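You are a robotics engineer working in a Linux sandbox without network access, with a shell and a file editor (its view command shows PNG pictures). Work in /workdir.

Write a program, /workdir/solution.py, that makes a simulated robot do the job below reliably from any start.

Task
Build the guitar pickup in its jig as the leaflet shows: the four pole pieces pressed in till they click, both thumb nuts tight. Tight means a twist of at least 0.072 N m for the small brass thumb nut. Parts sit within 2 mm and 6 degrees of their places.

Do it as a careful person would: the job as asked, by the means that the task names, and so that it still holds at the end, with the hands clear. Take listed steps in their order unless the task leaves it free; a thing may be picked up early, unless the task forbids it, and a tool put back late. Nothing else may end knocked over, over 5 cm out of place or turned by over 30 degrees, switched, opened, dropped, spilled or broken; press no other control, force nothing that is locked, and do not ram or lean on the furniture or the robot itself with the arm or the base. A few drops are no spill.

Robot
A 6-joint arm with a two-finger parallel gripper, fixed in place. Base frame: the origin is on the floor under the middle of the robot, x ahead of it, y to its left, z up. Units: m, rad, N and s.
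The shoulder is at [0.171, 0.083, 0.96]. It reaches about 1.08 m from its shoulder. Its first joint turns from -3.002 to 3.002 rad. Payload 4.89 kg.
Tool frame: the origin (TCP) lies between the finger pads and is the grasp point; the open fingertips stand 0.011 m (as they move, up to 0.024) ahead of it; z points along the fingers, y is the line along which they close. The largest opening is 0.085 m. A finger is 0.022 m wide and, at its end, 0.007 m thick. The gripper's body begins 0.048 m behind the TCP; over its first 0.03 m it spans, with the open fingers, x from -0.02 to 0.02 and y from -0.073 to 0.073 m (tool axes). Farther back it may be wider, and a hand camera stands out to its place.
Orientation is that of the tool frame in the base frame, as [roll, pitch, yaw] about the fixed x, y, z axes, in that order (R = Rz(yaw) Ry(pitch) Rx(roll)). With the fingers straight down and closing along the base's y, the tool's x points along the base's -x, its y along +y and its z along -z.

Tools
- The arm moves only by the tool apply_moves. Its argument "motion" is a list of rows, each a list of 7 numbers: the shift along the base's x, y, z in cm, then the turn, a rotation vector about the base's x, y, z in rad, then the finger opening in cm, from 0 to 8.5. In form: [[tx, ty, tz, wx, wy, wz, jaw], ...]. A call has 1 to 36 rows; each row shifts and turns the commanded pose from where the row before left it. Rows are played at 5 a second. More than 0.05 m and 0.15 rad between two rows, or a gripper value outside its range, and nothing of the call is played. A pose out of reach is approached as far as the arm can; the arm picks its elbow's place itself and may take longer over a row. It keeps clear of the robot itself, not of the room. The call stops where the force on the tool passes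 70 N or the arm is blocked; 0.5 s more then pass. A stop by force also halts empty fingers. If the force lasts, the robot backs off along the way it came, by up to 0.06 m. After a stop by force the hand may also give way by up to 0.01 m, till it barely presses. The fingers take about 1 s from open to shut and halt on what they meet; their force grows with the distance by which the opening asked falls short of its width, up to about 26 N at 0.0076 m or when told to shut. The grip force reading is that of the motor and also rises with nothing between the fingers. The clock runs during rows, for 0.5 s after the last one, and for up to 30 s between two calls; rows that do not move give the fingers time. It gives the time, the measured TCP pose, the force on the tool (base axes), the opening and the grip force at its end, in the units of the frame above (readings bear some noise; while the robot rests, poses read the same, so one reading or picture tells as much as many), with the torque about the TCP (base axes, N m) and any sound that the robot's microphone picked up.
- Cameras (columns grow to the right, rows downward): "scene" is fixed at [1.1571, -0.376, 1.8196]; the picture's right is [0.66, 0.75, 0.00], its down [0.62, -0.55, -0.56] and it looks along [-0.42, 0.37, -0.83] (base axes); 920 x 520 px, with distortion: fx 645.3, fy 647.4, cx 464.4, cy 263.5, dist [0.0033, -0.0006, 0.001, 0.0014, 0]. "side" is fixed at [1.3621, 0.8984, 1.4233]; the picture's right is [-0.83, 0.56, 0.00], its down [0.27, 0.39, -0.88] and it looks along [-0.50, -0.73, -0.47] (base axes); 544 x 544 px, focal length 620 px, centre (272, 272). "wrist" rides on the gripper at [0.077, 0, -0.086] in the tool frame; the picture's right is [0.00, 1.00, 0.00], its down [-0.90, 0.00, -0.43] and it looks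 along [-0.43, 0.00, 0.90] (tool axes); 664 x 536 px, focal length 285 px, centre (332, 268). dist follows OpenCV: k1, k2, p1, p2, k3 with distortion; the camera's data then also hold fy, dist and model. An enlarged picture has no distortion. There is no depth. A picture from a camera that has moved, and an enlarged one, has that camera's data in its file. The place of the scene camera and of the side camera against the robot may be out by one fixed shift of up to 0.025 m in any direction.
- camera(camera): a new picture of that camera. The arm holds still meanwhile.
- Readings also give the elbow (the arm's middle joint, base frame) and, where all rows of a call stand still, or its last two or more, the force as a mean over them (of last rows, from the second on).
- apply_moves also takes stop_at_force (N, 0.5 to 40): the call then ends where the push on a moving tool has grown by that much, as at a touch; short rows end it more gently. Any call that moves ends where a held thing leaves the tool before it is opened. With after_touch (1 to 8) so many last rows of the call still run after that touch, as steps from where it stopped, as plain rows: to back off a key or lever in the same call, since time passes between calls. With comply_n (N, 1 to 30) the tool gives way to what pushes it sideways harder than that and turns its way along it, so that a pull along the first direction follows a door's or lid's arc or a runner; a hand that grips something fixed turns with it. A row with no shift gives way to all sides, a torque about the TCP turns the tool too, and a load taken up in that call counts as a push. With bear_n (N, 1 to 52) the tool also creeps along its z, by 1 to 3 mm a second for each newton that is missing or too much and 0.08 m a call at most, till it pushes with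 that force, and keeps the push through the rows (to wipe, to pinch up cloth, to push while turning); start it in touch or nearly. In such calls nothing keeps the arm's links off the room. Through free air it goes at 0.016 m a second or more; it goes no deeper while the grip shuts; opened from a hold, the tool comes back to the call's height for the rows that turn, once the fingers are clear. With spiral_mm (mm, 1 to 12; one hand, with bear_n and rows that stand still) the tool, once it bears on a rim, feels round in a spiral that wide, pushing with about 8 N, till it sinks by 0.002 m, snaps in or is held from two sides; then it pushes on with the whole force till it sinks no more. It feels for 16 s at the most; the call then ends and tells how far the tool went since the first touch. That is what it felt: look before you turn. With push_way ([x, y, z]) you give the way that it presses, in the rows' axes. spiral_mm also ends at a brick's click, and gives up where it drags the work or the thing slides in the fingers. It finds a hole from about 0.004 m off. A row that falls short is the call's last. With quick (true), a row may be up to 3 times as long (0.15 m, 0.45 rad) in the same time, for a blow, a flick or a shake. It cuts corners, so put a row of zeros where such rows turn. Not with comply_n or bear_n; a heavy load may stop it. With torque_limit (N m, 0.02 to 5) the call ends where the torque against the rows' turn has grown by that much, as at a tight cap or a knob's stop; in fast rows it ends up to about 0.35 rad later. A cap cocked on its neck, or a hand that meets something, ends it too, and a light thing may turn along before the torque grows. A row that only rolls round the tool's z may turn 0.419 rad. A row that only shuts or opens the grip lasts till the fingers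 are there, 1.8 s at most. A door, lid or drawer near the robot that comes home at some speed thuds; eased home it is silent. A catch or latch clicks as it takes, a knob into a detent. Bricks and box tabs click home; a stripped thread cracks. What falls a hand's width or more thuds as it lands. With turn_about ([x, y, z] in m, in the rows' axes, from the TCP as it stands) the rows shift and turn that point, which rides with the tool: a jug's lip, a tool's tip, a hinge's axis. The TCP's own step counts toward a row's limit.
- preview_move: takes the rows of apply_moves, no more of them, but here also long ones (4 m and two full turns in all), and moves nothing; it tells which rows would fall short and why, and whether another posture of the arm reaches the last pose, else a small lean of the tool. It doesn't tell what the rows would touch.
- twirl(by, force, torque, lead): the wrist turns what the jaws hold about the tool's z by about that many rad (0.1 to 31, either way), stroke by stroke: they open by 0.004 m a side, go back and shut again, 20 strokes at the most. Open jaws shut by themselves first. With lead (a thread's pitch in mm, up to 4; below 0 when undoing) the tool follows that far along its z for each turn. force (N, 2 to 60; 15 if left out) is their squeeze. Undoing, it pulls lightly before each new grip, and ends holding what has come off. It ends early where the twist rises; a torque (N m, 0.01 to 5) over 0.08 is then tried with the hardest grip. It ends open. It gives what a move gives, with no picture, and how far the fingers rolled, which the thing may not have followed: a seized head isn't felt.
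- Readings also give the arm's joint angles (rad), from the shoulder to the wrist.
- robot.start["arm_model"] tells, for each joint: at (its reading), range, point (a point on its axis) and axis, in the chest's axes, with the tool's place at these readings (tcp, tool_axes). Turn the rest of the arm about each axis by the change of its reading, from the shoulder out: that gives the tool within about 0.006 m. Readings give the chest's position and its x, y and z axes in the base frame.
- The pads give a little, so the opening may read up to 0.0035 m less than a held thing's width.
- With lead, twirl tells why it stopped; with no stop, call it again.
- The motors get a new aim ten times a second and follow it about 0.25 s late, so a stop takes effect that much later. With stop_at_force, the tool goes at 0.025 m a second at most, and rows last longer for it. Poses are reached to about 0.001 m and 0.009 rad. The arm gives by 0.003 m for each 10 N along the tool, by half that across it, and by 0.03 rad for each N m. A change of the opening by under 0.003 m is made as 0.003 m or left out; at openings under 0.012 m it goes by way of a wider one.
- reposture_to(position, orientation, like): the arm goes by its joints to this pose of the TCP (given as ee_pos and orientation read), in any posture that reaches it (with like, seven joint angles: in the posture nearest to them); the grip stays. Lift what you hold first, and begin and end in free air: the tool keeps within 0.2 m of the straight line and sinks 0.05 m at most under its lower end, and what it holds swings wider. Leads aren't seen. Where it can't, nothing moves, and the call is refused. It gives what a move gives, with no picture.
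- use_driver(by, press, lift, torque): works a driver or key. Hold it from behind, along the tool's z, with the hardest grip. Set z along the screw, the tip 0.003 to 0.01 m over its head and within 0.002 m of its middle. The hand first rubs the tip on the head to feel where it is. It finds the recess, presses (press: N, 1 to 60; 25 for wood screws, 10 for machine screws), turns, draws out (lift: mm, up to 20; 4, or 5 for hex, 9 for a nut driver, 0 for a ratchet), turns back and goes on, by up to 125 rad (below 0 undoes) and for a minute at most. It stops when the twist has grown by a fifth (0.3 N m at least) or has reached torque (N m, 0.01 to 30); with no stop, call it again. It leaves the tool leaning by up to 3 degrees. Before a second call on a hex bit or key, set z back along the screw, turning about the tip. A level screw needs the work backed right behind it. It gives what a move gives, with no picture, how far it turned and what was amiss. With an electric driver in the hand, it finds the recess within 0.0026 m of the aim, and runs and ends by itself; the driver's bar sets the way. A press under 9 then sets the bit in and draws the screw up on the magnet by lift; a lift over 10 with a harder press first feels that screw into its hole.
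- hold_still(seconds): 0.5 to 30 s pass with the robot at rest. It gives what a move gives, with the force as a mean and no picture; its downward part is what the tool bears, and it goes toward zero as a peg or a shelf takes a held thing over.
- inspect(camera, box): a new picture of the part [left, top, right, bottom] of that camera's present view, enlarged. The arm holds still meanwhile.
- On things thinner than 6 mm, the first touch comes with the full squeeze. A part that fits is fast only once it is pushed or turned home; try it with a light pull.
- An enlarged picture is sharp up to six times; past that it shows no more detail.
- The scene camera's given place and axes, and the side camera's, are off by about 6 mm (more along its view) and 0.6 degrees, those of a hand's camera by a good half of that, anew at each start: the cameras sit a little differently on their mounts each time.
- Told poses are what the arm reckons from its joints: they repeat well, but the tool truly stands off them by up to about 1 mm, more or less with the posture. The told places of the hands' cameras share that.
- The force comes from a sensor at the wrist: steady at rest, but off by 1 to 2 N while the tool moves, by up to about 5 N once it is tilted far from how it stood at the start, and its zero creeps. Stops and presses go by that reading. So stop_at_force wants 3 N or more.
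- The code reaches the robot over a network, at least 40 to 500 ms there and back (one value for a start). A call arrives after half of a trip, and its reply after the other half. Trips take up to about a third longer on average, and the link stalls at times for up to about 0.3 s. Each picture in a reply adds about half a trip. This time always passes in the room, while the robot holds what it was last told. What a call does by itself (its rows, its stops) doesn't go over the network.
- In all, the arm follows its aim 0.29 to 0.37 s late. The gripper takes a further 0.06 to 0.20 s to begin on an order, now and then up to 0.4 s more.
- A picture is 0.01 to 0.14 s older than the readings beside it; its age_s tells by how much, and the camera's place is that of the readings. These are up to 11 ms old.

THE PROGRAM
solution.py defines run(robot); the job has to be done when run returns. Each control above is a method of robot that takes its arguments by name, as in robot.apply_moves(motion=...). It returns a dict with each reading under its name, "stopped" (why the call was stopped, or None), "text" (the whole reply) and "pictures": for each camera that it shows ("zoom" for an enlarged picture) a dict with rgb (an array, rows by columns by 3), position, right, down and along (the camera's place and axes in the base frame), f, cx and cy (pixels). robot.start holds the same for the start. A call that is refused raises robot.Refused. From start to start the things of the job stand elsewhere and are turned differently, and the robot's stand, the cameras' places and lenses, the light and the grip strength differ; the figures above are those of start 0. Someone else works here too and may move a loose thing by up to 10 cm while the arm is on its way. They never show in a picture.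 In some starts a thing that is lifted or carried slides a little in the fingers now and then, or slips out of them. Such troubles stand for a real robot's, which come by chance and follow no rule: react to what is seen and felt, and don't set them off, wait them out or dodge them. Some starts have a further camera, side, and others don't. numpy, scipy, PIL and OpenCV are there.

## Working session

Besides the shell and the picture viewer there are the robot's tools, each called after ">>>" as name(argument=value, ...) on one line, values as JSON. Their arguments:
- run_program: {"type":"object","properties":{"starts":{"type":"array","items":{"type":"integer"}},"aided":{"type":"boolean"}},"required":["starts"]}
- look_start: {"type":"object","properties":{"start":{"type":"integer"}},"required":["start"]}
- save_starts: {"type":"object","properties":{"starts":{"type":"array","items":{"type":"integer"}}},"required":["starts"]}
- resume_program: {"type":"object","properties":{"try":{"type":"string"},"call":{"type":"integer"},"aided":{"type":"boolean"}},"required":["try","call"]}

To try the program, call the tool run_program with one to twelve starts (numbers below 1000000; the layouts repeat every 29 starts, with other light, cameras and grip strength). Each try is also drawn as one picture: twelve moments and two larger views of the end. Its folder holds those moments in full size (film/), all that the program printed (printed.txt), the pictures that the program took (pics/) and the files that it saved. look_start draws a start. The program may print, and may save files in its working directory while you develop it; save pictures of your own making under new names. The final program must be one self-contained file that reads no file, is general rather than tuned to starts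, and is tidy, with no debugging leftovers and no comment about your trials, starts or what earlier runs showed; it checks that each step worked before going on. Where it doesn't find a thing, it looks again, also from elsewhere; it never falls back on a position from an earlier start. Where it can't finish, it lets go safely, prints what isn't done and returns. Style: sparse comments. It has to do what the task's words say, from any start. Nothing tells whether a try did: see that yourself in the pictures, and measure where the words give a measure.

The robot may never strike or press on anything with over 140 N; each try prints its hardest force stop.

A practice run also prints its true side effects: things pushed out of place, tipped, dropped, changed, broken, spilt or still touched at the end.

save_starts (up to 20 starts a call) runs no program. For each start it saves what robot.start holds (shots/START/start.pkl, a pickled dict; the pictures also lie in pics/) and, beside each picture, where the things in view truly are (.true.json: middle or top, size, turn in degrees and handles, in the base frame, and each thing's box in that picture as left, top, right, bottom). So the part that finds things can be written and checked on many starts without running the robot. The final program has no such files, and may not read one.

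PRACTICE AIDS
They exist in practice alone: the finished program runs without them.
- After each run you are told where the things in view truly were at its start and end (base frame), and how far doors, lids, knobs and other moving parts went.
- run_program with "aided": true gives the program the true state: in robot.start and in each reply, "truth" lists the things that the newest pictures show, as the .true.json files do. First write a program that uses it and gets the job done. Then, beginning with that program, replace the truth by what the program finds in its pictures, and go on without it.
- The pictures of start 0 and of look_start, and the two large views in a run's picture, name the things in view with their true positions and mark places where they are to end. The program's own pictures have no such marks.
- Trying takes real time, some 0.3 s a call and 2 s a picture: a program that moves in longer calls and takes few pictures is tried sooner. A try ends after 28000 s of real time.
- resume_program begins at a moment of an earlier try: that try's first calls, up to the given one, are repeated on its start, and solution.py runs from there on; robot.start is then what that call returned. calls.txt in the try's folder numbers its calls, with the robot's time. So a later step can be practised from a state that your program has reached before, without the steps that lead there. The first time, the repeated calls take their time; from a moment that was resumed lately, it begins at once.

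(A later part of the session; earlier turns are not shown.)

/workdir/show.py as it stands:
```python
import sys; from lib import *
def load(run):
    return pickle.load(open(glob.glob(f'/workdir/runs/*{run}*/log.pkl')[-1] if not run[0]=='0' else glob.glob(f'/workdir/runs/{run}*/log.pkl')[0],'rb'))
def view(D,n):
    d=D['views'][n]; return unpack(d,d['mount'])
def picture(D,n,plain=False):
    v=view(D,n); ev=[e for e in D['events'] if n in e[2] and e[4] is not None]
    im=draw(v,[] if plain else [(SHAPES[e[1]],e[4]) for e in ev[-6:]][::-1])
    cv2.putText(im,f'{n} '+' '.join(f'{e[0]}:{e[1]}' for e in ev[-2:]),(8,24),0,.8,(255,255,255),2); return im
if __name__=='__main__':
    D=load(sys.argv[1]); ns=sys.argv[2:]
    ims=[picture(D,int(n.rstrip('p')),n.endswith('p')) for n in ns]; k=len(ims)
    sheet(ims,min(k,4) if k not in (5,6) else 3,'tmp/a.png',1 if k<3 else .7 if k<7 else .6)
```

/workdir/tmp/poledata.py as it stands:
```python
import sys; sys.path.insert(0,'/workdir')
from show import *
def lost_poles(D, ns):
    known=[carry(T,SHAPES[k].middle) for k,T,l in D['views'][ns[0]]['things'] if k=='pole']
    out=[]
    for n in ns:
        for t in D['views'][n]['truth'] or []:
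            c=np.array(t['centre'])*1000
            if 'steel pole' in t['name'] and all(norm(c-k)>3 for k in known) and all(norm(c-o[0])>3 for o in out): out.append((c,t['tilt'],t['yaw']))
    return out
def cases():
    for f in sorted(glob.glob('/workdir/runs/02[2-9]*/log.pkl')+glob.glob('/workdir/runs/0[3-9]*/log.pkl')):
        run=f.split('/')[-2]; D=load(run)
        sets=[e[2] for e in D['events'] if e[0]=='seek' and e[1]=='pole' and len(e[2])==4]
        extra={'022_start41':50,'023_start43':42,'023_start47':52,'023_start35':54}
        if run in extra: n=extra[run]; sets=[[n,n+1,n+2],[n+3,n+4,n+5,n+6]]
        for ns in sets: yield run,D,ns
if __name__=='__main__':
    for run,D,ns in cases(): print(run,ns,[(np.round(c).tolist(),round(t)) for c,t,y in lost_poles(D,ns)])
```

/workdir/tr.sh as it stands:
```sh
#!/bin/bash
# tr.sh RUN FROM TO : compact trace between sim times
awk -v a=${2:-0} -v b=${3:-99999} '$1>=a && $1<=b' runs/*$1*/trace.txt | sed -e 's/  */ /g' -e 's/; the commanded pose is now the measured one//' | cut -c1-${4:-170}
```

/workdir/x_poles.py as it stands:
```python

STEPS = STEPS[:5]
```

>>> run_program(starts=[118,121,124,127,128,130], aided=true)

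```text
start 118: the program ran to its end; ended at 776 s after 549 calls; force stops 0; side effects: none; picture: runs/026_start118/film.png
truly, at the start (base frame, m): studded base plate middle [0.597, 0.216, 0.875], turned -91.0 degrees; copper coil middle [0.694, 0.231, 0.865], turned -92.0 degrees; red fibre plate middle [0.771, 0.002, 0.874], turned 92.0 degrees; cream pickup cover middle [0.781, 0.221, 0.871], turned -46.0 degrees; wooden mounting ring middle [0.648, -0.117, 0.871], turned -88.0 degrees; steel pole piece middle [0.65, 0.119, 0.877], turned -90.0 degrees; steel pole piece middle [0.65, 0.083, 0.877], turned -90.0 degrees; steel pole piece middle [0.65, 0.047, 0.877], turned -90.0 degrees; steel pole piece middle [0.65, 0.011, 0.877], turned -90.0 degrees; small brass thumb nut middle [0.698, 0.048, 0.867], turned 166.0 degrees; small brass thumb nut middle [0.789, -0.134, 0.867], turned 74.0 degrees; outer bass tuning key middle [0.863, -0.234, 0.896], turned to 0.0 degrees (shut 0.0, open 360.0)
truly, at the end (base frame, m): studded base plate middle [0.761, 0.065, 0.883], turned -90.0 degrees; copper coil middle [0.694, 0.231, 0.865], turned -92.0 degrees; red fibre plate middle [0.842, 0.023, 0.861], turned 90.0 degrees; cream pickup cover middle [0.781, 0.221, 0.871], turned -46.0 degrees; wooden mounting ring middle [0.648, -0.117, 0.871], turned -88.0 degrees; steel pole piece middle [0.761, 0.072, 0.882], turned 6.0 degrees; steel pole piece middle [0.761, 0.057, 0.882], turned -15.0 degrees; steel pole piece middle [0.761, 0.042, 0.882], turned 113.0 degrees; steel pole piece middle [0.716, 0.073, 0.863], turned 90.0 degrees; small brass thumb nut middle [0.698, 0.048, 0.867], turned 166.0 degrees; small brass thumb nut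 middle [0.789, -0.134, 0.867], turned 74.0 degrees; cross-head screwdriver middle [0.95, -0.027, 0.872], turned 10.0 degrees; outer bass tuning key middle [0.863, -0.234, 0.896], turned to 0.0 degrees (shut 0.0, open 360.0); inner bass tuning key middle [0.877, -0.282, 0.896], turned to 0.0 degrees (shut 0.0, open 360.0); outer treble tuning key middle [0.943, -0.211, 0.896], turned to -0.0 degrees (shut 0.0, open 360.0); tin face plate middle [0.93, 0.24, 0.86], turned -88.0 degrees
truly, parts that move: outer bass tuning key turns from 0 (shut) to 360 (open) degrees: 0 at the start, 0 to 0 on the way, 0 at the end; outer treble string post turns from 0 (shut) to 360 (open) degrees: -0 at the start, -0 to -0 on the way, -0 at the end; inner bass tuning key turns from 0 (shut) to 360 (open) degrees: 0 at the start, 0 to 0 on the way, 0 at the end; outer treble tuning key turns from 0 (shut) to 360 (open) degrees: -0 at the start, -0 to -0 on the way, -0 at the end; inner treble tuning key turns from 0 (shut) to 360 (open) degrees: -0 at the start, -0 to -0 on the way, -0 at the end; outer bass string post turns from 0 (shut) to 360 (open) degrees: 0 at the start, 0 to 0 on the way, 0 at the end; inner bass string post turns from 0 (shut) to 360 (open) degrees: 0 at the start, 0 to 0 on the way, 0 at the end; inner treble string post turns from 0 (shut) to 360 (open) degrees: -0 at the start, -0 to -0 on the way, -0 at the end
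222 DROP pole
222 Trying again: dropped
441 DROP pole
441 Trying again: dropped
536 DROP pole
536 Trying again: dropped
566 Trying again: the pole piece is no longer where it was
609 Trying again: the fingers missed the pole piece
635 Trying again: the pole piece is no longer where it was
771 Stopped: the pole piece was not found. Not fitted: pole piece
cpu 65 views 220 calls 330

start 121: the program ran to its end; ended at 649 s after 486 calls; force stops 0; side effects: none; picture: runs/026_start121/film.png
truly, at the start (base frame, m): studded base plate middle [0.693, 0.085, 0.881], turned 71.0 degrees; copper coil middle [0.804, -0.084, 0.865], turned 101.0 degrees; red fibre plate middle [0.802, -0.253, 0.871], turned -85.0 degrees; cream pickup cover middle [0.874, -0.227, 0.871], turned 72.0 degrees; wooden mounting ring middle [0.735, -0.25, 0.872], turned -90.0 degrees; steel pole piece middle [0.75, -0.031, 0.877], turned -90.0 degrees; steel pole piece middle [0.75, -0.067, 0.877], turned -90.0 degrees; steel pole piece middle [0.75, -0.103, 0.877], turned -90.0 degrees; steel pole piece middle [0.75, -0.139, 0.877], turned -90.0 degrees; small brass thumb nut middle [0.69, -0.015, 0.867], turned 135.0 degrees; small brass thumb nut middle [0.792, -0.163, 0.867], turned -114.0 degrees
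truly, at the end (base frame, m): studded base plate middle [0.86, -0.086, 0.883], turned 90.0 degrees; copper coil middle [0.862, -0.33, 0.865], turned 0.0 degrees; red fibre plate middle [0.802, -0.253, 0.871], turned -85.0 degrees; cream pickup cover middle [0.874, -0.227, 0.871], turned 72.0 degrees; wooden mounting ring middle [0.735, -0.25, 0.872], turned -90.0 degrees; steel pole piece middle [0.794, -0.051, 0.873], turned -60.0 degrees; steel pole piece middle [0.86, -0.093, 0.882], turned -10.0 degrees; steel pole piece middle [0.784, -0.114, 0.863], turned 3.0 degrees; steel pole piece middle [0.86, -0.108, 0.882], turned 50.0 degrees; small brass thumb nut middle [0.69, -0.015, 0.867], turned 135.0 degrees; small brass thumb nut middle [0.792, -0.163, 0.867], turned -114.0 degrees; cross-head screwdriver middle [1.05, -0.177, 0.872], turned 10.0 degrees; outer bass tuning key middle [0.963, -0.384, 0.896], turned to -0.0 degrees (shut 0.0, open 360.0); inner bass tuning key middle [0.977, -0.432, 0.896], turned to -0.0 degrees (shut 0.0, open 360.0); outer treble tuning key middle [1.043, -0.361, 0.896], turned to 0.0 degrees (shut 0.0, open 360.0); tin face plate middle [1.03, 0.09, 0.86], turned -88.0 degrees
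truly, parts that move: outer bass tuning key turns from 0 (shut) to 360 (open) degrees: -0 at the start, -0 to -0 on the way, -0 at the end; outer bass string post turns from 0 (shut) to 360 (open) degrees: -0 at the start, -0 to -0 on the way, -0 at the end; outer treble string post turns from 0 (shut) to 360 (open) degrees: 0 at the start, 0 to 0 on the way, 0 at the end; inner bass tuning key turns from 0 (shut) to 360 (open) degrees: -0 at the start, -0 to -0 on the way, -0 at the end; inner bass string post turns from 0 (shut) to 360 (open) degrees: -0 at the start, -0 to -0 on the way, -0 at the end; outer treble tuning key turns from 0 (shut) to 360 (open) degrees: 0 at the start, 0 to 0 on the way, 0 at the end
165 DROP pole
165 Trying again: dropped
233 Trying again: a finger met something beside the pole piece
244 Trying again: the pole piece is no longer where it was
311 DROP pole
311 Trying again: dropped
454 DROP pole
454 Trying again: dropped
532 DROP pole
532 Trying again: dropped
645 Stopped: the pole piece was not found. Not fitted: pole piece, pole piece
cpu 67 views 190 calls 297

start 124: the program ran to its end; ended at 677 s after 445 calls; force stops 0; side effects: none; picture: runs/026_start124/film.png
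truly, at the start (base frame, m): studded base plate middle [0.685, 0.144, 0.884], turned 35.0 degrees; copper coil middle [0.777, 0.169, 0.865], turned -98.0 degrees; red fibre plate middle [0.818, -0.062, 0.871], turned 109.0 degrees; cream pickup cover middle [0.845, 0.167, 0.871], turned -67.0 degrees; wooden mounting ring middle [0.699, -0.161, 0.868], turned -89.0 degrees; steel pole piece middle [0.7, 0.069, 0.877], turned -90.0 degrees; steel pole piece middle [0.7, 0.033, 0.877], turned -90.0 degrees; steel pole piece middle [0.7, -0.003, 0.877], turned -90.0 degrees; steel pole piece middle [0.7, -0.039, 0.877], turned -90.0 degrees; small brass thumb nut middle [0.636, -0.053, 0.867], turned -49.0 degrees; small brass thumb nut middle [0.746, -0.026, 0.867], turned -81.0 degrees
truly, at the end (base frame, m): studded base plate middle [0.811, 0.015, 0.883], turned 90.0 degrees; copper coil middle [0.777, 0.169, 0.865], turned -98.0 degrees; red fibre plate middle [0.81, -0.226, 0.861], turned 180.0 degrees; cream pickup cover middle [0.845, 0.167, 0.871], turned -67.0 degrees; wooden mounting ring middle [0.699, -0.161, 0.868], turned -89.0 degrees; steel pole piece middle [0.811, 0.022, 0.882], turned -155.0 degrees; steel pole piece middle [0.811, 0.007, 0.882], turned -15.0 degrees; steel pole piece middle [0.811, -0.008, 0.882], turned 66.0 degrees; steel pole piece middle [0.811, 0.037, 0.882], turned -10.0 degrees; small brass thumb nut middle [0.636, -0.053, 0.867], turned -49.0 degrees; small brass thumb nut middle [0.746, -0.026, 0.867], turned -81.0 degrees; cross-head screwdriver middle [1.0, -0.077, 0.872], turned 10.0 degrees; outer bass tuning key middle [0.913, -0.284, 0.896], turned to 0.0 degrees (shut 0.0, open 360.0); inner bass tuning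 key middle [0.927, -0.332, 0.896], turned to 0.0 degrees (shut 0.0, open 360.0); outer treble tuning key middle [0.993, -0.261, 0.896], turned to -0.0 degrees (shut 0.0, open 360.0); tin face plate middle [0.98, 0.19, 0.86], turned -88.0 degrees
truly, parts that move: outer bass tuning key turns from 0 (shut) to 360 (open) degrees: 0 at the start, 0 to 0 on the way, 0 at the end; inner bass tuning key turns from 0 (shut) to 360 (open) degrees: 0 at the start, 0 to 0 on the way, 0 at the end; outer treble tuning key turns from 0 (shut) to 360 (open) degrees: -0 at the start, -0 to -0 on the way, -0 at the end; inner treble tuning key turns from 0 (shut) to 360 (open) degrees: -0 at the start, -0 to -0 on the way, -0 at the end; outer bass string post turns from 0 (shut) to 360 (open) degrees: 0 at the start, 0 to 0 on the way, 0 at the end; outer treble string post turns from 0 (shut) to 360 (open) degrees: -0 at the start, -0 to -0 on the way, -0 at the end; inner bass string post turns from 0 (shut) to 360 (open) degrees: 0 at the start, 0 to 0 on the way, 0 at the end
230 DROP pole
230 Trying again: dropped
449 DROP pole
449 Trying again: dropped
614 DROP pole
614 Trying again: dropped
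673 The pickup is built.
cpu 50 views 142 calls 304

start 127: the program ran to its end; ended at 551 s after 367 calls; force stops 0; side effects: none; picture: runs/026_start127/film.png
truly, at the start (base frame, m): studded base plate middle [0.751, 0.035, 0.887], turned -121.0 degrees; copper coil middle [0.616, 0.228, 0.865], turned 8.0 degrees; red fibre plate middle [0.774, -0.055, 0.873], turned 17.0 degrees; cream pickup cover middle [0.733, 0.166, 0.871], turned 25.0 degrees; wooden mounting ring middle [0.621, -0.166, 0.871], turned -94.0 degrees; steel pole piece middle [0.65, 0.069, 0.877], turned -90.0 degrees; steel pole piece middle [0.65, 0.033, 0.877], turned -90.0 degrees; steel pole piece middle [0.65, -0.003, 0.877], turned -90.0 degrees; steel pole piece middle [0.65, -0.039, 0.877], turned -90.0 degrees; small brass thumb nut middle [0.805, -0.166, 0.867], turned -37.0 degrees; small brass thumb nut middle [0.592, -0.061, 0.867], turned -155.0 degrees; pickup leaflet middle [0.728, 0.472, 0.993], turned -90.0 degrees
truly, at the end (base frame, m): studded base plate middle [0.761, 0.015, 0.883], turned -90.0 degrees; copper coil middle [0.616, 0.228, 0.865], turned 8.0 degrees; red fibre plate middle [0.692, -0.247, 0.861], turned 45.0 degrees; cream pickup cover middle [0.733, 0.166, 0.871], turned 25.0 degrees; wooden mounting ring middle [0.621, -0.166, 0.871], turned -94.0 degrees; steel pole piece middle [0.761, 0.023, 0.882], turned -15.0 degrees; steel pole piece middle [0.761, 0.008, 0.882], turned -15.0 degrees; steel pole piece middle [0.761, -0.007, 0.882], turned 13.0 degrees; steel pole piece middle [0.761, 0.038, 0.882], turned 167.0 degrees; small brass thumb nut middle [0.805, -0.166, 0.867], turned -37.0 degrees; small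 brass thumb nut middle [0.592, -0.061, 0.867], turned -155.0 degrees; cross-head screwdriver middle [0.95, -0.077, 0.872], turned 10.0 degrees; outer bass tuning key middle [0.863, -0.284, 0.896], turned to 0.0 degrees (shut 0.0, open 360.0); outer bass string post middle [0.891, -0.276, 0.923], turned to 0.0 degrees (shut 0.0, open 360.0); outer treble string post middle [0.916, -0.269, 0.923], turned to -0.0 degrees (shut 0.0, open 360.0); inner bass tuning key middle [0.877, -0.332, 0.896], turned to 0.0 degrees (shut 0.0, open 360.0)
truly, parts that move: outer bass string post turns from 0 (shut) to 360 (open) degrees: 0 at the start, 0 to 0 on the way, 0 at the end; outer bass tuning key turns from 0 (shut) to 360 (open) degrees: 0 at the start, 0 to 0 on the way, 0 at the end; outer treble string post turns from 0 (shut) to 360 (open) degrees: -0 at the start, -0 to -0 on the way, -0 at the end; inner bass string post turns from 0 (shut) to 360 (open) degrees: 0 at the start, 0 to 0 on the way, 0 at the end; inner bass tuning key turns from 0 (shut) to 360 (open) degrees: 0 at the start, 0 to 0 on the way, 0 at the end; outer treble tuning key turns from 0 (shut) to 360 (open) degrees: -0 at the start, -0 to -0 on the way, -0 at the end
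185 DROP pole
185 Trying again: dropped
377 DROP pole
377 Trying again: dropped
548 The pickup is built.
cpu 45 views 119 calls 249

start 128: the program ran to its end; ended at 949 s after 605 calls; force stops 0; side effects: none; picture: runs/026_start128/film.png
truly, at the start (base frame, m): studded base plate middle [0.688, -0.073, 0.875], turned 82.0 degrees; copper coil middle [0.81, 0.077, 0.865], turned 119.0 degrees; red fibre plate middle [0.887, -0.145, 0.871], turned -77.0 degrees; cream pickup cover middle [0.901, 0.059, 0.871], turned 83.0 degrees; wooden mounting ring middle [0.704, -0.282, 0.869], turned -88.0 degrees; steel pole piece middle [0.75, -0.031, 0.877], turned -90.0 degrees; steel pole piece middle [0.75, -0.067, 0.877], turned -90.0 degrees; steel pole piece middle [0.75, -0.103, 0.877], turned -90.0 degrees; steel pole piece middle [0.75, -0.139, 0.877], turned -90.0 degrees; small brass thumb nut middle [0.9, -0.278, 0.867], turned -96.0 degrees; small brass thumb nut middle [0.812, -0.172, 0.867], turned -170.0 degrees
truly, at the end (base frame, m): 
truly, parts that move: outer bass tuning key turns from 0 (shut) to 360 (open) degrees: 0 at the start, 0 to 0 on the way, 0 at the end; outer bass string post turns from 0 (shut) to 360 (open) degrees: 0 at the start, 0 to 0 on the way, 0 at the end; outer treble string post turns from 0 (shut) to 360 (open) degrees: -0 at the start, -0 to -0 on the way, -0 at the end; inner bass tuning key turns from 0 (shut) to 360 (open) degrees: 0 at the start, 0 to 0 on the way, 0 at the end; inner bass string post turns from 0 (shut) to 360 (open) degrees: 0 at the start, 0 to 0 on the way, 0 at the end; outer treble tuning key turns from 0 (shut) to 360 (open) degrees: -0 at the start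, -0 to -0 on the way, -0 at the end; inner treble tuning key turns from 0 (shut) to 360 (open) degrees: -0 at the start, -0 to -0 on the way, -0 at the end
194 Trying again: the base plate sits badly in the fingers
351 DROP pole
351 Trying again: dropped
642 DROP pole
642 Trying again: dropped
700 Trying again: there is no room to grip the pole piece
712 Trying again: the pole piece is no longer where it was
800 Trying again: the fingers missed the pole piece
814 Trying again: the pole piece is no longer where it was
943 Stopped: the pole piece was not found. Not fitted: pole piece
cpu 67 views 228 calls 378

start 130: the program ran to its end; ended at 1247 s after 832 calls; force stops 0; side effects: none; picture: runs/026_start130/film.png
truly, at the start (base frame, m): studded base plate middle [0.719, 0.131, 0.885], turned -90.0 degrees; copper coil middle [0.694, -0.076, 0.865], turned -125.0 degrees; red fibre plate middle [0.912, 0.01, 0.868], turned -28.0 degrees; cream pickup cover middle [0.86, 0.132, 0.871], turned 5.0 degrees; wooden mounting ring middle [0.73, -0.216, 0.872], turned -93.0 degrees; steel pole piece middle [0.75, 0.019, 0.877], turned -90.0 degrees; steel pole piece middle [0.75, -0.017, 0.877], turned -90.0 degrees; steel pole piece middle [0.75, -0.053, 0.877], turned -90.0 degrees; steel pole piece middle [0.75, -0.089, 0.877], turned -90.0 degrees; small brass thumb nut middle [0.787, 0.082, 0.867], turned -137.0 degrees; small brass thumb nut middle [0.793, -0.031, 0.867], turned -18.0 degrees; pickup leaflet middle [0.822, 0.426, 0.993], turned -88.0 degrees
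truly, at the end (base frame, m): studded base plate middle [0.861, -0.036, 0.883], turned -90.0 degrees; copper coil middle [0.694, -0.076, 0.865], turned -125.0 degrees; red fibre plate middle [0.908, -0.142, 0.861], turned 45.0 degrees; cream pickup cover middle [0.86, 0.132, 0.871], turned 5.0 degrees; wooden mounting ring middle [0.73, -0.216, 0.872], turned -93.0 degrees; steel pole piece middle [0.861, -0.043, 0.882], turned -159.0 degrees; steel pole piece middle [0.782, -0.029, 0.873], turned -68.0 degrees; steel pole piece middle [0.842, -0.213, 0.865], turned 108.0 degrees; steel pole piece middle [0.861, -0.058, 0.882], turned -31.0 degrees; small brass thumb nut middle [0.787, 0.082, 0.867], turned -137.0 degrees; small brass thumb nut middle [0.793, -0.031, 0.867], turned -18.0 degrees; cross-head screwdriver middle [1.053, -0.14, 0.872], turned 7.0 degrees; outer bass tuning key middle [0.964, -0.334, 0.896], turned to 0.0 degrees (shut 0.0, open 360.0); outer bass string post middle [0.991, -0.326, 0.923], turned to 0.0 degrees (shut 0.0, open 360.0); inner bass tuning key middle [0.977, -0.382, 0.896], turned to 0.0 degrees (shut 0.0, open 360.0); tin face plate middle [1.03, 0.14, 0.86], turned -88.0 degrees
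truly, parts that move: outer bass string post turns from 0 (shut) to 360 (open) degrees: 0 at the start, 0 to 0 on the way, 0 at the end; outer bass tuning key turns from 0 (shut) to 360 (open) degrees: 0 at the start, 0 to 0 on the way, 0 at the end; inner bass string post turns from 0 (shut) to 360 (open) degrees: 0 at the start, 0 to 0 on the way, 0 at the end; inner bass tuning key turns from 0 (shut) to 360 (open) degrees: 0 at the start, 0 to 0 on the way, 0 at the end; outer treble string post turns from 0 (shut) to 360 (open) degrees: -0 at the start, -0 to -0 on the way, -0 at the end; inner treble string post turns from 0 (shut) to 360 (open) degrees: -0 at the start, -0 to -0 on the way, -0 at the end
195 DROP pole
195 Trying again: dropped
316 Trying again: the part slipped out of the fingers
366 DROP pole
366 Trying again: dropped
433 DROP pole
433 Trying again: dropped
492 DROP pole
492 Trying again: dropped
650 Trying again: there is no room to grip the pole piece
662 Trying again: there is no room to grip the pole piece
674 Trying again: the pole piece is no longer where it was
917 Trying again: there is no room to grip the pole piece
932 Trying again: there is no room to grip the pole piece
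947 Trying again: there is no room to grip the pole piece
977 Trying again: the pole piece is no longer where it was
1008 Trying again: there is no room to grip the pole piece
1020 Trying again: there is no room to grip the pole piece
1048 Trying again: the pole piece is no longer where it was
1105 Trying again: there is no room to grip the pole piece
1117 Trying again: the pole piece is no longer where it was
1242 Stopped: the pole piece was not found. Not fitted: pole piece, pole piece
cpu 111 views 337 calls 496
```

```bash
cd /workdir; cat > tmp/st.sh <<'E'
#!/bin/bash
/workdir/tr.sh $1 ${2:-0} ${3:-99999} ${4:-200} | grep -v "> install\|> recover\|follow_base\|settle\|fit check_held\|> let_go\|> take\|> lower\|> press\|snap\|fit locate\| near "
E
chmod +x tmp/st.sh; for r in 118 121 124 127 128 130; do echo == $r; grep -h "stray\|locate [01] pole\|####" runs/026_start$r/trace.txt | grep -v "t0.00) TRUE \[[^]]*\] t0:0\|Trying again: dropped" | sed -e 's/  */ /g' | cut -c1-150 | head -24; done
```

```text
== 118
 215.9 v41 #### DROP pole True (776.7 57.0 904.1 y-1.49 t0.57)
 236.2 v47 stray 1s 0.80 (770.1 48.8 876.5 y-1.05 t1.57) | 0.80 (770.1 48.8 876.5 y-1.05 t1.57) | 0.80 (770.1 48.8 876.5 y-1.05 t1.57) | 0.75 (650.1 4
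 242.4 v49 locate 1 pole(747.9 34.3 877.1 y2.21 t1.57) TRUE [ 0.7 -0.1 -1.1] t90:89
 253.2 v53 locate 1 pole(748.2 34.4 876.6 y2.21 t1.57) TRUE [ 0.4 -0.2 -0.6] t90:89
 287.4 v57 locate 1 pole(905.3 30.6 863.5 y3.14 t1.57) TRUE [-2.3 -0.6 -0.5] t90:89
 437.0 v90 #### DROP pole False (760.5 72.0 881.5 y-1.57 t0.00)
 455.7 v96 stray 1s 0.72 (650.1 118.8 865.1 y0.00 t0.00) | 0.60 (762.1 72.8 873.5 y0.00 t0.00) | 0.35 (858.1 189.8 863.6 y3.14 t1.57) | 0.35 (858.1 18
 532.2 v119 #### DROP pole False (733.2 69.2 903.4 y-1.90 t0.01)
 550.4 v125 stray 1s 0.74 (703.1 70.8 863.6 y1.57 t1.57) | 0.74 (703.1 70.8 863.6 y1.57 t1.57) | 0.73 (650.1 8.8 865.7 y2.88 t0.22) | 0.23 (880.1 185.
 556.3 v127 locate 1 pole(702.4 70.4 865.3 y1.58 t1.57) TRUE [ 0.6 -1.5 -2.3] t90:89
 566.0 v131 locate 0 pole(702.4 70.4 865.3 y1.58 t1.57) TRUE [ 0.6 -1.5 -2.3] t90:89
 566.0 v131 #### Trying again: the pole piece is no longer where it was
 579.0 v137 stray 1s 0.74 (648.1 8.8 865.7 y2.36 t0.22) | 0.73 (705.1 70.8 863.6 y1.57 t1.57) | 0.73 (705.1 70.8 863.6 y1.57 t1.57) | 0.30 (627.1 310.
 584.9 v139 locate 0 pole(648.1 8.8 865.7 y2.36 t0.22) TRUE [ 65.8 58.2 -15.4] t90:12
 588.4 v141 locate 1 pole(703.9 70.3 865.1 y1.58 t1.57) TRUE [-0.9 -1.5 -2.1] t90:89
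 598.2 v145 locate 1 pole(729.6 70.5 865.6 y-1.56 t1.57) TRUE [-0.6 -1.4 -2.6] t90:89
 609.2 v146 #### Trying again: the fingers missed the pole piece
 635.1 v154 locate 0 pole(729.9 70.5 865.6 y-1.56 t1.57) TRUE [-0.9 2.6 -2.6] t90:90
 635.1 v154 #### Trying again: the pole piece is no longer where it was
 648.1 v160 stray 1s 0.75 (703.1 74.8 863.6 y1.57 t1.57) | 0.75 (703.1 74.8 863.6 y1.57 t1.57) | 0.73 (648.1 8.8 865.7 y2.36 t0.22) | 0.73 (648.1 8.8 
 653.8 v162 locate 0 pole(650.1 47.2 865.1 y1.57 t0.00) TRUE [ 65.9 25.8 -15.1] t90:0
 656.7 v164 locate 0 pole(650.1 83.1 865.1 y1.57 t0.00) TRUE [ 65.8 -10.1 -15.1] t90:0
 659.9 v166 locate 0 pole(703.1 74.8 863.6 y1.57 t1.57) TRUE [-0.1 -1.8 -0.6] t90:89
 671.5 v172 stray 1s 0.75 (705.1 74.8 863.6 y1.57 t1.57) | 0.75 (705.1 74.8 863.6 y1.57 t1.57) | 0.73 (648.1 8.8 865.7 y2.36 t0.22) | 0.23 (885.5 192.
== 121
 160.2 v32 #### DROP pole True (792.5 -82.5 911.2 y-2.32 t0.69)
 177.1 v38 stray 1s 0.72 (788.7 -122.0 862.6 y-2.88 t1.57) | 0.72 (788.7 -122.0 862.6 y-2.88 t1.57) | 0.72 (788.7 -122.0 862.6 y-2.88 t1.57) | 0.64 (7
 182.4 v40 locate 1 pole(787.1 -101.8 862.5 y-0.24 t1.57) TRUE [0.1 0.5 0.5] t90:89
 191.2 v44 locate 1 pole(781.3 -127.5 862.5 y2.94 t1.57) TRUE [0. 0.8 0.5] t90:89
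 224.5 v50 locate 1 pole(786.8 -101.8 862.6 y-0.20 t1.57) TRUE [-0.1 0.5 0.4] t90:89
 232.7 v51 #### Trying again: a finger met something beside the pole piece
 243.6 v55 locate 0 pole(786.8 -101.4 862.6 y-0.20 t1.57) TRUE [-0.2 0.2 0.4] t90:89
 243.6 v55 #### Trying again: the pole piece is no longer where it was
 270.2 v65 stray 1s 0.74 (856.4 -309.5 862.6 y1.57 t1.57) | 0.74 (856.4 -309.5 862.6 y1.57 t1.57) | 0.74 (852.4 -309.5 862.6 y1.57 t1.57) | 0.70 (788.
 276.3 v67 locate 0 pole(856.4 -309.5 862.6 y1.57 t1.57) TRUE [-119.4 170.5 14.4] t0:89
 280.6 v69 locate 0 pole(788.7 -124.0 862.6 y-2.88 t1.57) TRUE [-1.4 -2.5 0.4] t90:89
 307.0 v78 #### DROP pole False (862.1 -107.9 876.7 y-1.56 t0.00)
 324.4 v84 stray 1s 0.82 (861.4 -131.5 875.5 y-1.57 t1.57) | 0.73 (842.4 -309.5 862.6 y1.57 t1.57) | 0.73 (842.4 -309.5 862.6 y1.57 t1.57) | 0.70 (788
 329.6 v86 locate 1 pole(835.8 -131.1 876.1 y1.57 t1.57) TRUE [ 1.2 0.1 -0.1] t90:89
 338.6 v90 locate 1 pole(836.0 -131.0 875.4 y1.57 t1.57) TRUE [ 1. -0. 0.6] t90:89
 369.1 v94 locate 1 pole(786.9 -374.6 862.6 y3.14 t1.57) TRUE [1.1 0.6 0.4] t90:89
 449.7 v107 #### DROP pole False (759.9 -69.9 885.4 y-2.75 t0.00)
 465.1 v113 stray 1s 0.74 (860.4 -313.5 862.6 y1.57 t1.57) | 0.70 (788.7 -124.0 862.6 y-2.88 t1.57) | 0.65 (759.4 -69.5 871.4 y0.00 t0.00) | 0.64 (749
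 471.3 v115 locate 0 pole(860.4 -313.5 862.6 y1.57 t1.57) TRUE [-13.4 205.5 19.4] t0:89
 475.7 v117 locate 0 pole(788.7 -124.0 862.6 y-2.88 t1.57) TRUE [-1.4 -2.5 0.4] t90:89
 527.8 v132 #### DROP pole False (793.2 -50.6 885.4 y-2.36 t0.00)
 543.9 v138 stray 1s 0.64 (749.4 -103.5 871.4 y0.00 t0.00) | 0.64 (749.4 -67.5 871.4 y0.00 t0.00) | 0.63 (869.4 -95.5 873.9 y-1.57 t0.47) | 0.63 (869.
 549.2 v140 locate 0 pole(749.4 -103.5 871.4 y0.00 t0.00) TRUE [ 34.6 -10.5 -21.4] t90:0
 564.9 v150 stray 1s 0.65 (749.4 -67.5 871.4 y0.00 t0.00) | 0.64 (749.4 -103.5 871.4 y0.00 t0.00) | 0.64 (749.4 -31.5 871.4 y0.00 t0.00) | 0.64 (865.4
== 124
 224.9 v41 #### DROP pole True (814.0 -21.6 895.4 y-1.58 t0.34)
 244.0 v47 stray 1s 0.83 (812.8 8.3 873.3 y0.00 t1.17) | 0.83 (812.8 8.3 873.3 y0.00 t1.17) | 0.75 (700.8 -3.7 865.9 y0.00 t0.00) | 0.16 (818.8 -223.7
 250.1 v49 locate 1 pole(813.5 -15.8 877.9 y-3.06 t1.57) TRUE [-0.4 0.9 -1.9] t90:89
 259.9 v53 locate 1 pole(813.8 -15.9 877.2 y-3.06 t1.57) TRUE [-0.7 0.9 -1.2] t90:89
 289.8 v57 locate 1 pole(938.0 -15.1 864.4 y2.35 t1.57) TRUE [-0.2 0. -1.4] t90:89
 330.7 v61 locate 1 pole(884.9 -47.8 861.4 y0.85 t0.00) TRUE [-0.9 0.8 -1.4] t180:0
 445.0 v90 #### DROP pole False (813.7 21.4 879.3 y-1.55 t0.00)
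 463.9 v96 stray 1s 0.76 (814.8 24.3 877.4 y-1.57 t1.57) | 0.76 (814.8 24.3 877.4 y-1.57 t1.57) | 0.75 (698.8 70.3 866.6 y0.79 t0.22) | 0.75 (698.8 70
 469.8 v98 locate 1 pole(788.3 25.7 878.7 y1.46 t1.57) TRUE [-0.2 0.8 -2.7] t90:89
 479.6 v102 locate 1 pole(788.4 25.9 878.6 y1.45 t1.57) TRUE [-0.3 0.6 -2.6] t90:89
 507.5 v106 locate 1 pole(937.5 -15.1 864.4 y2.36 t1.57) TRUE [-0.7 0.9 -1.4] t90:89
 610.2 v125 #### DROP pole False (710.3 -33.0 904.5 y-2.78 t0.00)
 627.1 v131 stray 1s 0.75 (710.8 -33.7 873.2 y0.00 t0.00) | 0.75 (710.8 -33.7 873.2 y0.00 t0.00) | 0.75 (710.8 -33.7 873.2 y0.00 t0.00) | 0.17 (742.8 
 673.3 v142 #### The pickup is built.
== 127
 180.2 v36 #### DROP pole True (704.0 -15.3 905.2 y-2.36 t0.36)
 198.5 v42 stray 1s 0.78 (704.1 -12.9 860.3 y0.00 t0.00) | 0.78 (704.1 -12.9 860.3 y0.00 t0.00) | 0.78 (704.1 -12.9 860.3 y0.00 t0.00) | 0.72 (650.1 -
 372.1 v90 #### DROP pole True (747.2 33.3 894.7 y-1.55 t0.37)
 391.1 v96 stray 1s 0.73 (785.1 35.1 863.3 y1.57 t1.57) | 0.73 (785.1 35.1 863.3 y1.57 t1.57) | 0.72 (650.1 -40.9 865.4 y2.88 t0.22) | 0.48 (582.1 239
 397.2 v98 locate 1 pole(809.2 34.9 863.2 y-1.79 t1.57) TRUE [ 0.5 -1.7 3.8] t113:89
 407.4 v102 locate 1 pole(809.3 35.0 863.2 y-1.78 t1.57) TRUE [ 0.4 -1.7 3.8] t113:89
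 440.9 v106 locate 1 pole(904.3 -19.4 863.2 y-3.08 t1.57) TRUE [ 1.5 -0.5 -0.2] t90:89
 478.9 v110 locate 1 pole(922.4 -29.8 863.2 y3.05 t1.57) TRUE [ 1.4 -0.2 -0.2] t90:89
 547.6 v119 #### The pickup is built.
== 128
 194.1 v28 #### Trying again: the base plate sits badly in the fingers
 345.9 v54 #### DROP pole True (873.0 -126.1 899.5 y-1.63 t0.54)
 366.8 v60 stray 1s 0.84 (866.4 -100.2 876.1 y-2.36 t1.57) | 0.84 (866.4 -100.2 876.1 y-2.36 t1.57) | 0.71 (751.2 -103.0 864.6 y0.00 t0.00) | 0.20 (80
 373.7 v62 locate 1 pole(848.8 -80.6 875.8 y0.70 t1.57) TRUE [-0.2 -0.5 0.2] t90:89
 384.4 v66 locate 1 pole(848.7 -80.7 876.6 y0.70 t1.57) TRUE [-0.1 -0.3 -0.6] t90:89
 420.8 v70 locate 1 pole(693.2 -28.8 863.1 y-0.01 t1.57) TRUE [ 0.9 -0.2 -0.1] t90:89
 464.0 v74 locate 1 pole(694.5 -62.7 860.1 y2.04 t0.00) TRUE [-0.5 -0.3 -0.1] t180:0
 619.0 v113 locate 1 pole(750.3 -138.7 864.6 y1.57 t0.00)
 636.4 v115 #### DROP pole True (796.6 -116.3 924.4 y-2.50 t0.49)
 655.8 v121 stray 0s 0.75 (809.7 -148.3 863.1 y-2.62 t1.57) | 0.75 (809.7 -148.3 863.1 y-2.62 t1.57) | 0.69 (751.2 -139.0 864.6 y0.00 t0.00) | 0.21 (1
 662.3 v123 locate 0 pole(809.7 -148.3 863.1 y-2.62 t1.57)
 666.5 v125 locate 0 pole(751.2 -139.0 864.6 y0.00 t0.00)
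 670.3 v127 locate 0 pole(750.4 -103.0 864.6 y1.57 t0.00)
 682.7 v133 stray 1s 0.69 (829.2 -75.0 862.9 y3.14 t1.17) | 0.69 (829.2 -75.0 862.9 y3.14 t1.17) | 0.68 (749.2 -139.0 864.6 y0.00 t0.00) | 0.15 (819.2
 689.4 v135 locate 1 pole(828.8 -47.5 863.1 y0.02 t1.57)
 700.0 v139 locate 1 pole(828.6 -47.6 863.1 y0.03 t1.57)
 700.0 v139 #### Trying again: there is no room to grip the pole piece
 712.3 v143 locate 0 pole(828.6 -47.6 863.1 y0.03 t1.57)
 712.3 v143 #### Trying again: the pole piece is no longer where it was
 740.7 v153 stray 1s 0.69 (829.2 -47.0 862.9 y0.00 t1.17) | 0.69 (829.2 -75.0 862.9 y3.14 t1.17) | 0.68 (751.2 -139.0 864.6 y0.00 t0.00) | 0.68 (751.2
 747.3 v155 locate 0 pole(750.5 -67.0 864.6 y1.57 t0.00)
 751.1 v157 locate 0 pole(829.2 -47.0 862.9 y0.00 t1.17)
 755.2 v159 locate 0 pole(751.2 -139.0 864.6 y0.00 t0.00)
 767.9 v165 stray 1s 0.70 (751.2 -139.0 864.6 y0.00 t0.00) | 0.69 (831.2 -47.0 862.1 y-0.26 t0.72) | 0.69 (829.2 -75.0 862.9 y3.14 t1.17) | 0.17 (887.
== 130
 190.4 v36 #### DROP pole True (792.5 -63.4 905.7 y-2.20 t0.37)
 208.8 v42 stray 1s 0.76 (750.3 -52.8 864.8 y0.00 t0.00) | 0.76 (750.3 -52.8 864.8 y0.00 t0.00) | 0.76 (765.7 -66.1 863.3 y1.83 t1.57) | 0.31 (716.3 -
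 214.8 v44 locate 1 pole(790.2 -59.9 863.2 y-1.23 t1.57) TRUE [ 0.1 -1.8 -0.2] t90:89
 225.1 v48 locate 1 pole(789.6 -59.5 863.2 y-1.19 t1.57) TRUE [ 0.4 -1.7 -0.2] t90:89
 260.4 v52 locate 1 pole(876.6 -270.7 863.2 y3.14 t1.57) TRUE [-0.6 -0.3 -0.2] t90:89
 301.5 v56 locate 1 pole(854.7 -279.3 860.3 y0.87 t0.00) TRUE [-0.7 0.3 -0.3] t180:0
 315.7 v58 #### Trying again: the part slipped out of the fingers
 329.6 v64 stray 1s 0.78 (853.5 -219.3 863.3 y-2.09 t1.57) | 0.78 (853.5 -219.3 863.3 y-2.09 t1.57) | 0.78 (853.5 -219.3 863.3 y-2.09 t1.57) | 0.78 (8
 335.9 v66 locate 1 pole(854.4 -219.1 863.2 y-2.07 t1.57) TRUE [-1. -0.1 1.8] t100:89
 361.7 v72 #### DROP pole True (858.3 -60.7 908.2 y-1.79 t0.52)
 395.6 v82 stray 1s 0.79 (854.3 -220.8 863.0 y-2.62 t1.17) | 0.79 (854.3 -220.8 863.0 y-2.62 t1.17) | 0.77 (1002.9 -111.3 863.3 y2.88 t1.57) | 0.77 (1
 401.9 v84 locate 0 pole(854.3 -220.8 863.0 y-2.62 t1.17) TRUE [-6.3 -2.6 -3.1] t100:67
 406.0 v86 locate 1 pole(1007.0 -112.1 863.2 y2.85 t1.57) TRUE [-0.7 -0.4 -0.2] t90:89
 428.5 v92 #### DROP pole False (782.7 -28.5 886.7 y-2.49 t0.00)
 446.4 v98 stray 1s 0.78 (854.3 -220.8 863.0 y-2.62 t1.17) | 0.77 (1002.9 -111.3 863.3 y2.88 t1.57) | 0.77 (1002.9 -111.3 863.3 y2.88 t1.57) | 0.75 (7
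 487.4 v111 #### DROP pole True (852.9 -70.7 900.3 y-1.53 t0.38)
 507.5 v117 stray 1s 0.79 (854.3 -220.8 863.0 y-2.62 t1.17) | 0.78 (1012.3 -84.8 863.2 y-0.52 t1.37) | 0.76 (750.3 -52.8 864.8 y0.00 t0.00) | 0.75 (75
 513.7 v119 locate 0 pole(748.3 21.2 865.4 y0.79 t0.22) TRUE [ 31.7 -48.2 -5.1] t0:12
 518.9 v121 locate 0 pole(854.3 -220.8 863.0 y-2.62 t1.17) TRUE [-6.3 -2.6 -3.1] t100:67
 534.2 v127 locate 1 pole(1007.1 -112.1 863.2 y2.85 t1.57) TRUE [-0.8 -0.4 -0.2] t90:89
 568.1 v131 locate 1 pole(886.5 -255.3 863.2 y0.01 t1.57) TRUE [ 2.4 1.3 -0.2] t90:89
 649.6 v142 locate 1 pole(831.2 -207.1 863.2 y1.09 t1.57) TRUE [-0.7 0.2 1.8] t100:89
 649.6 v142 #### Trying again: there is no room to grip the pole piece
 661.5 v146 locate 1 pole(831.1 -207.1 863.2 y1.09 t1.57) TRUE [-0.6 0.1 1.8] t100:89
```

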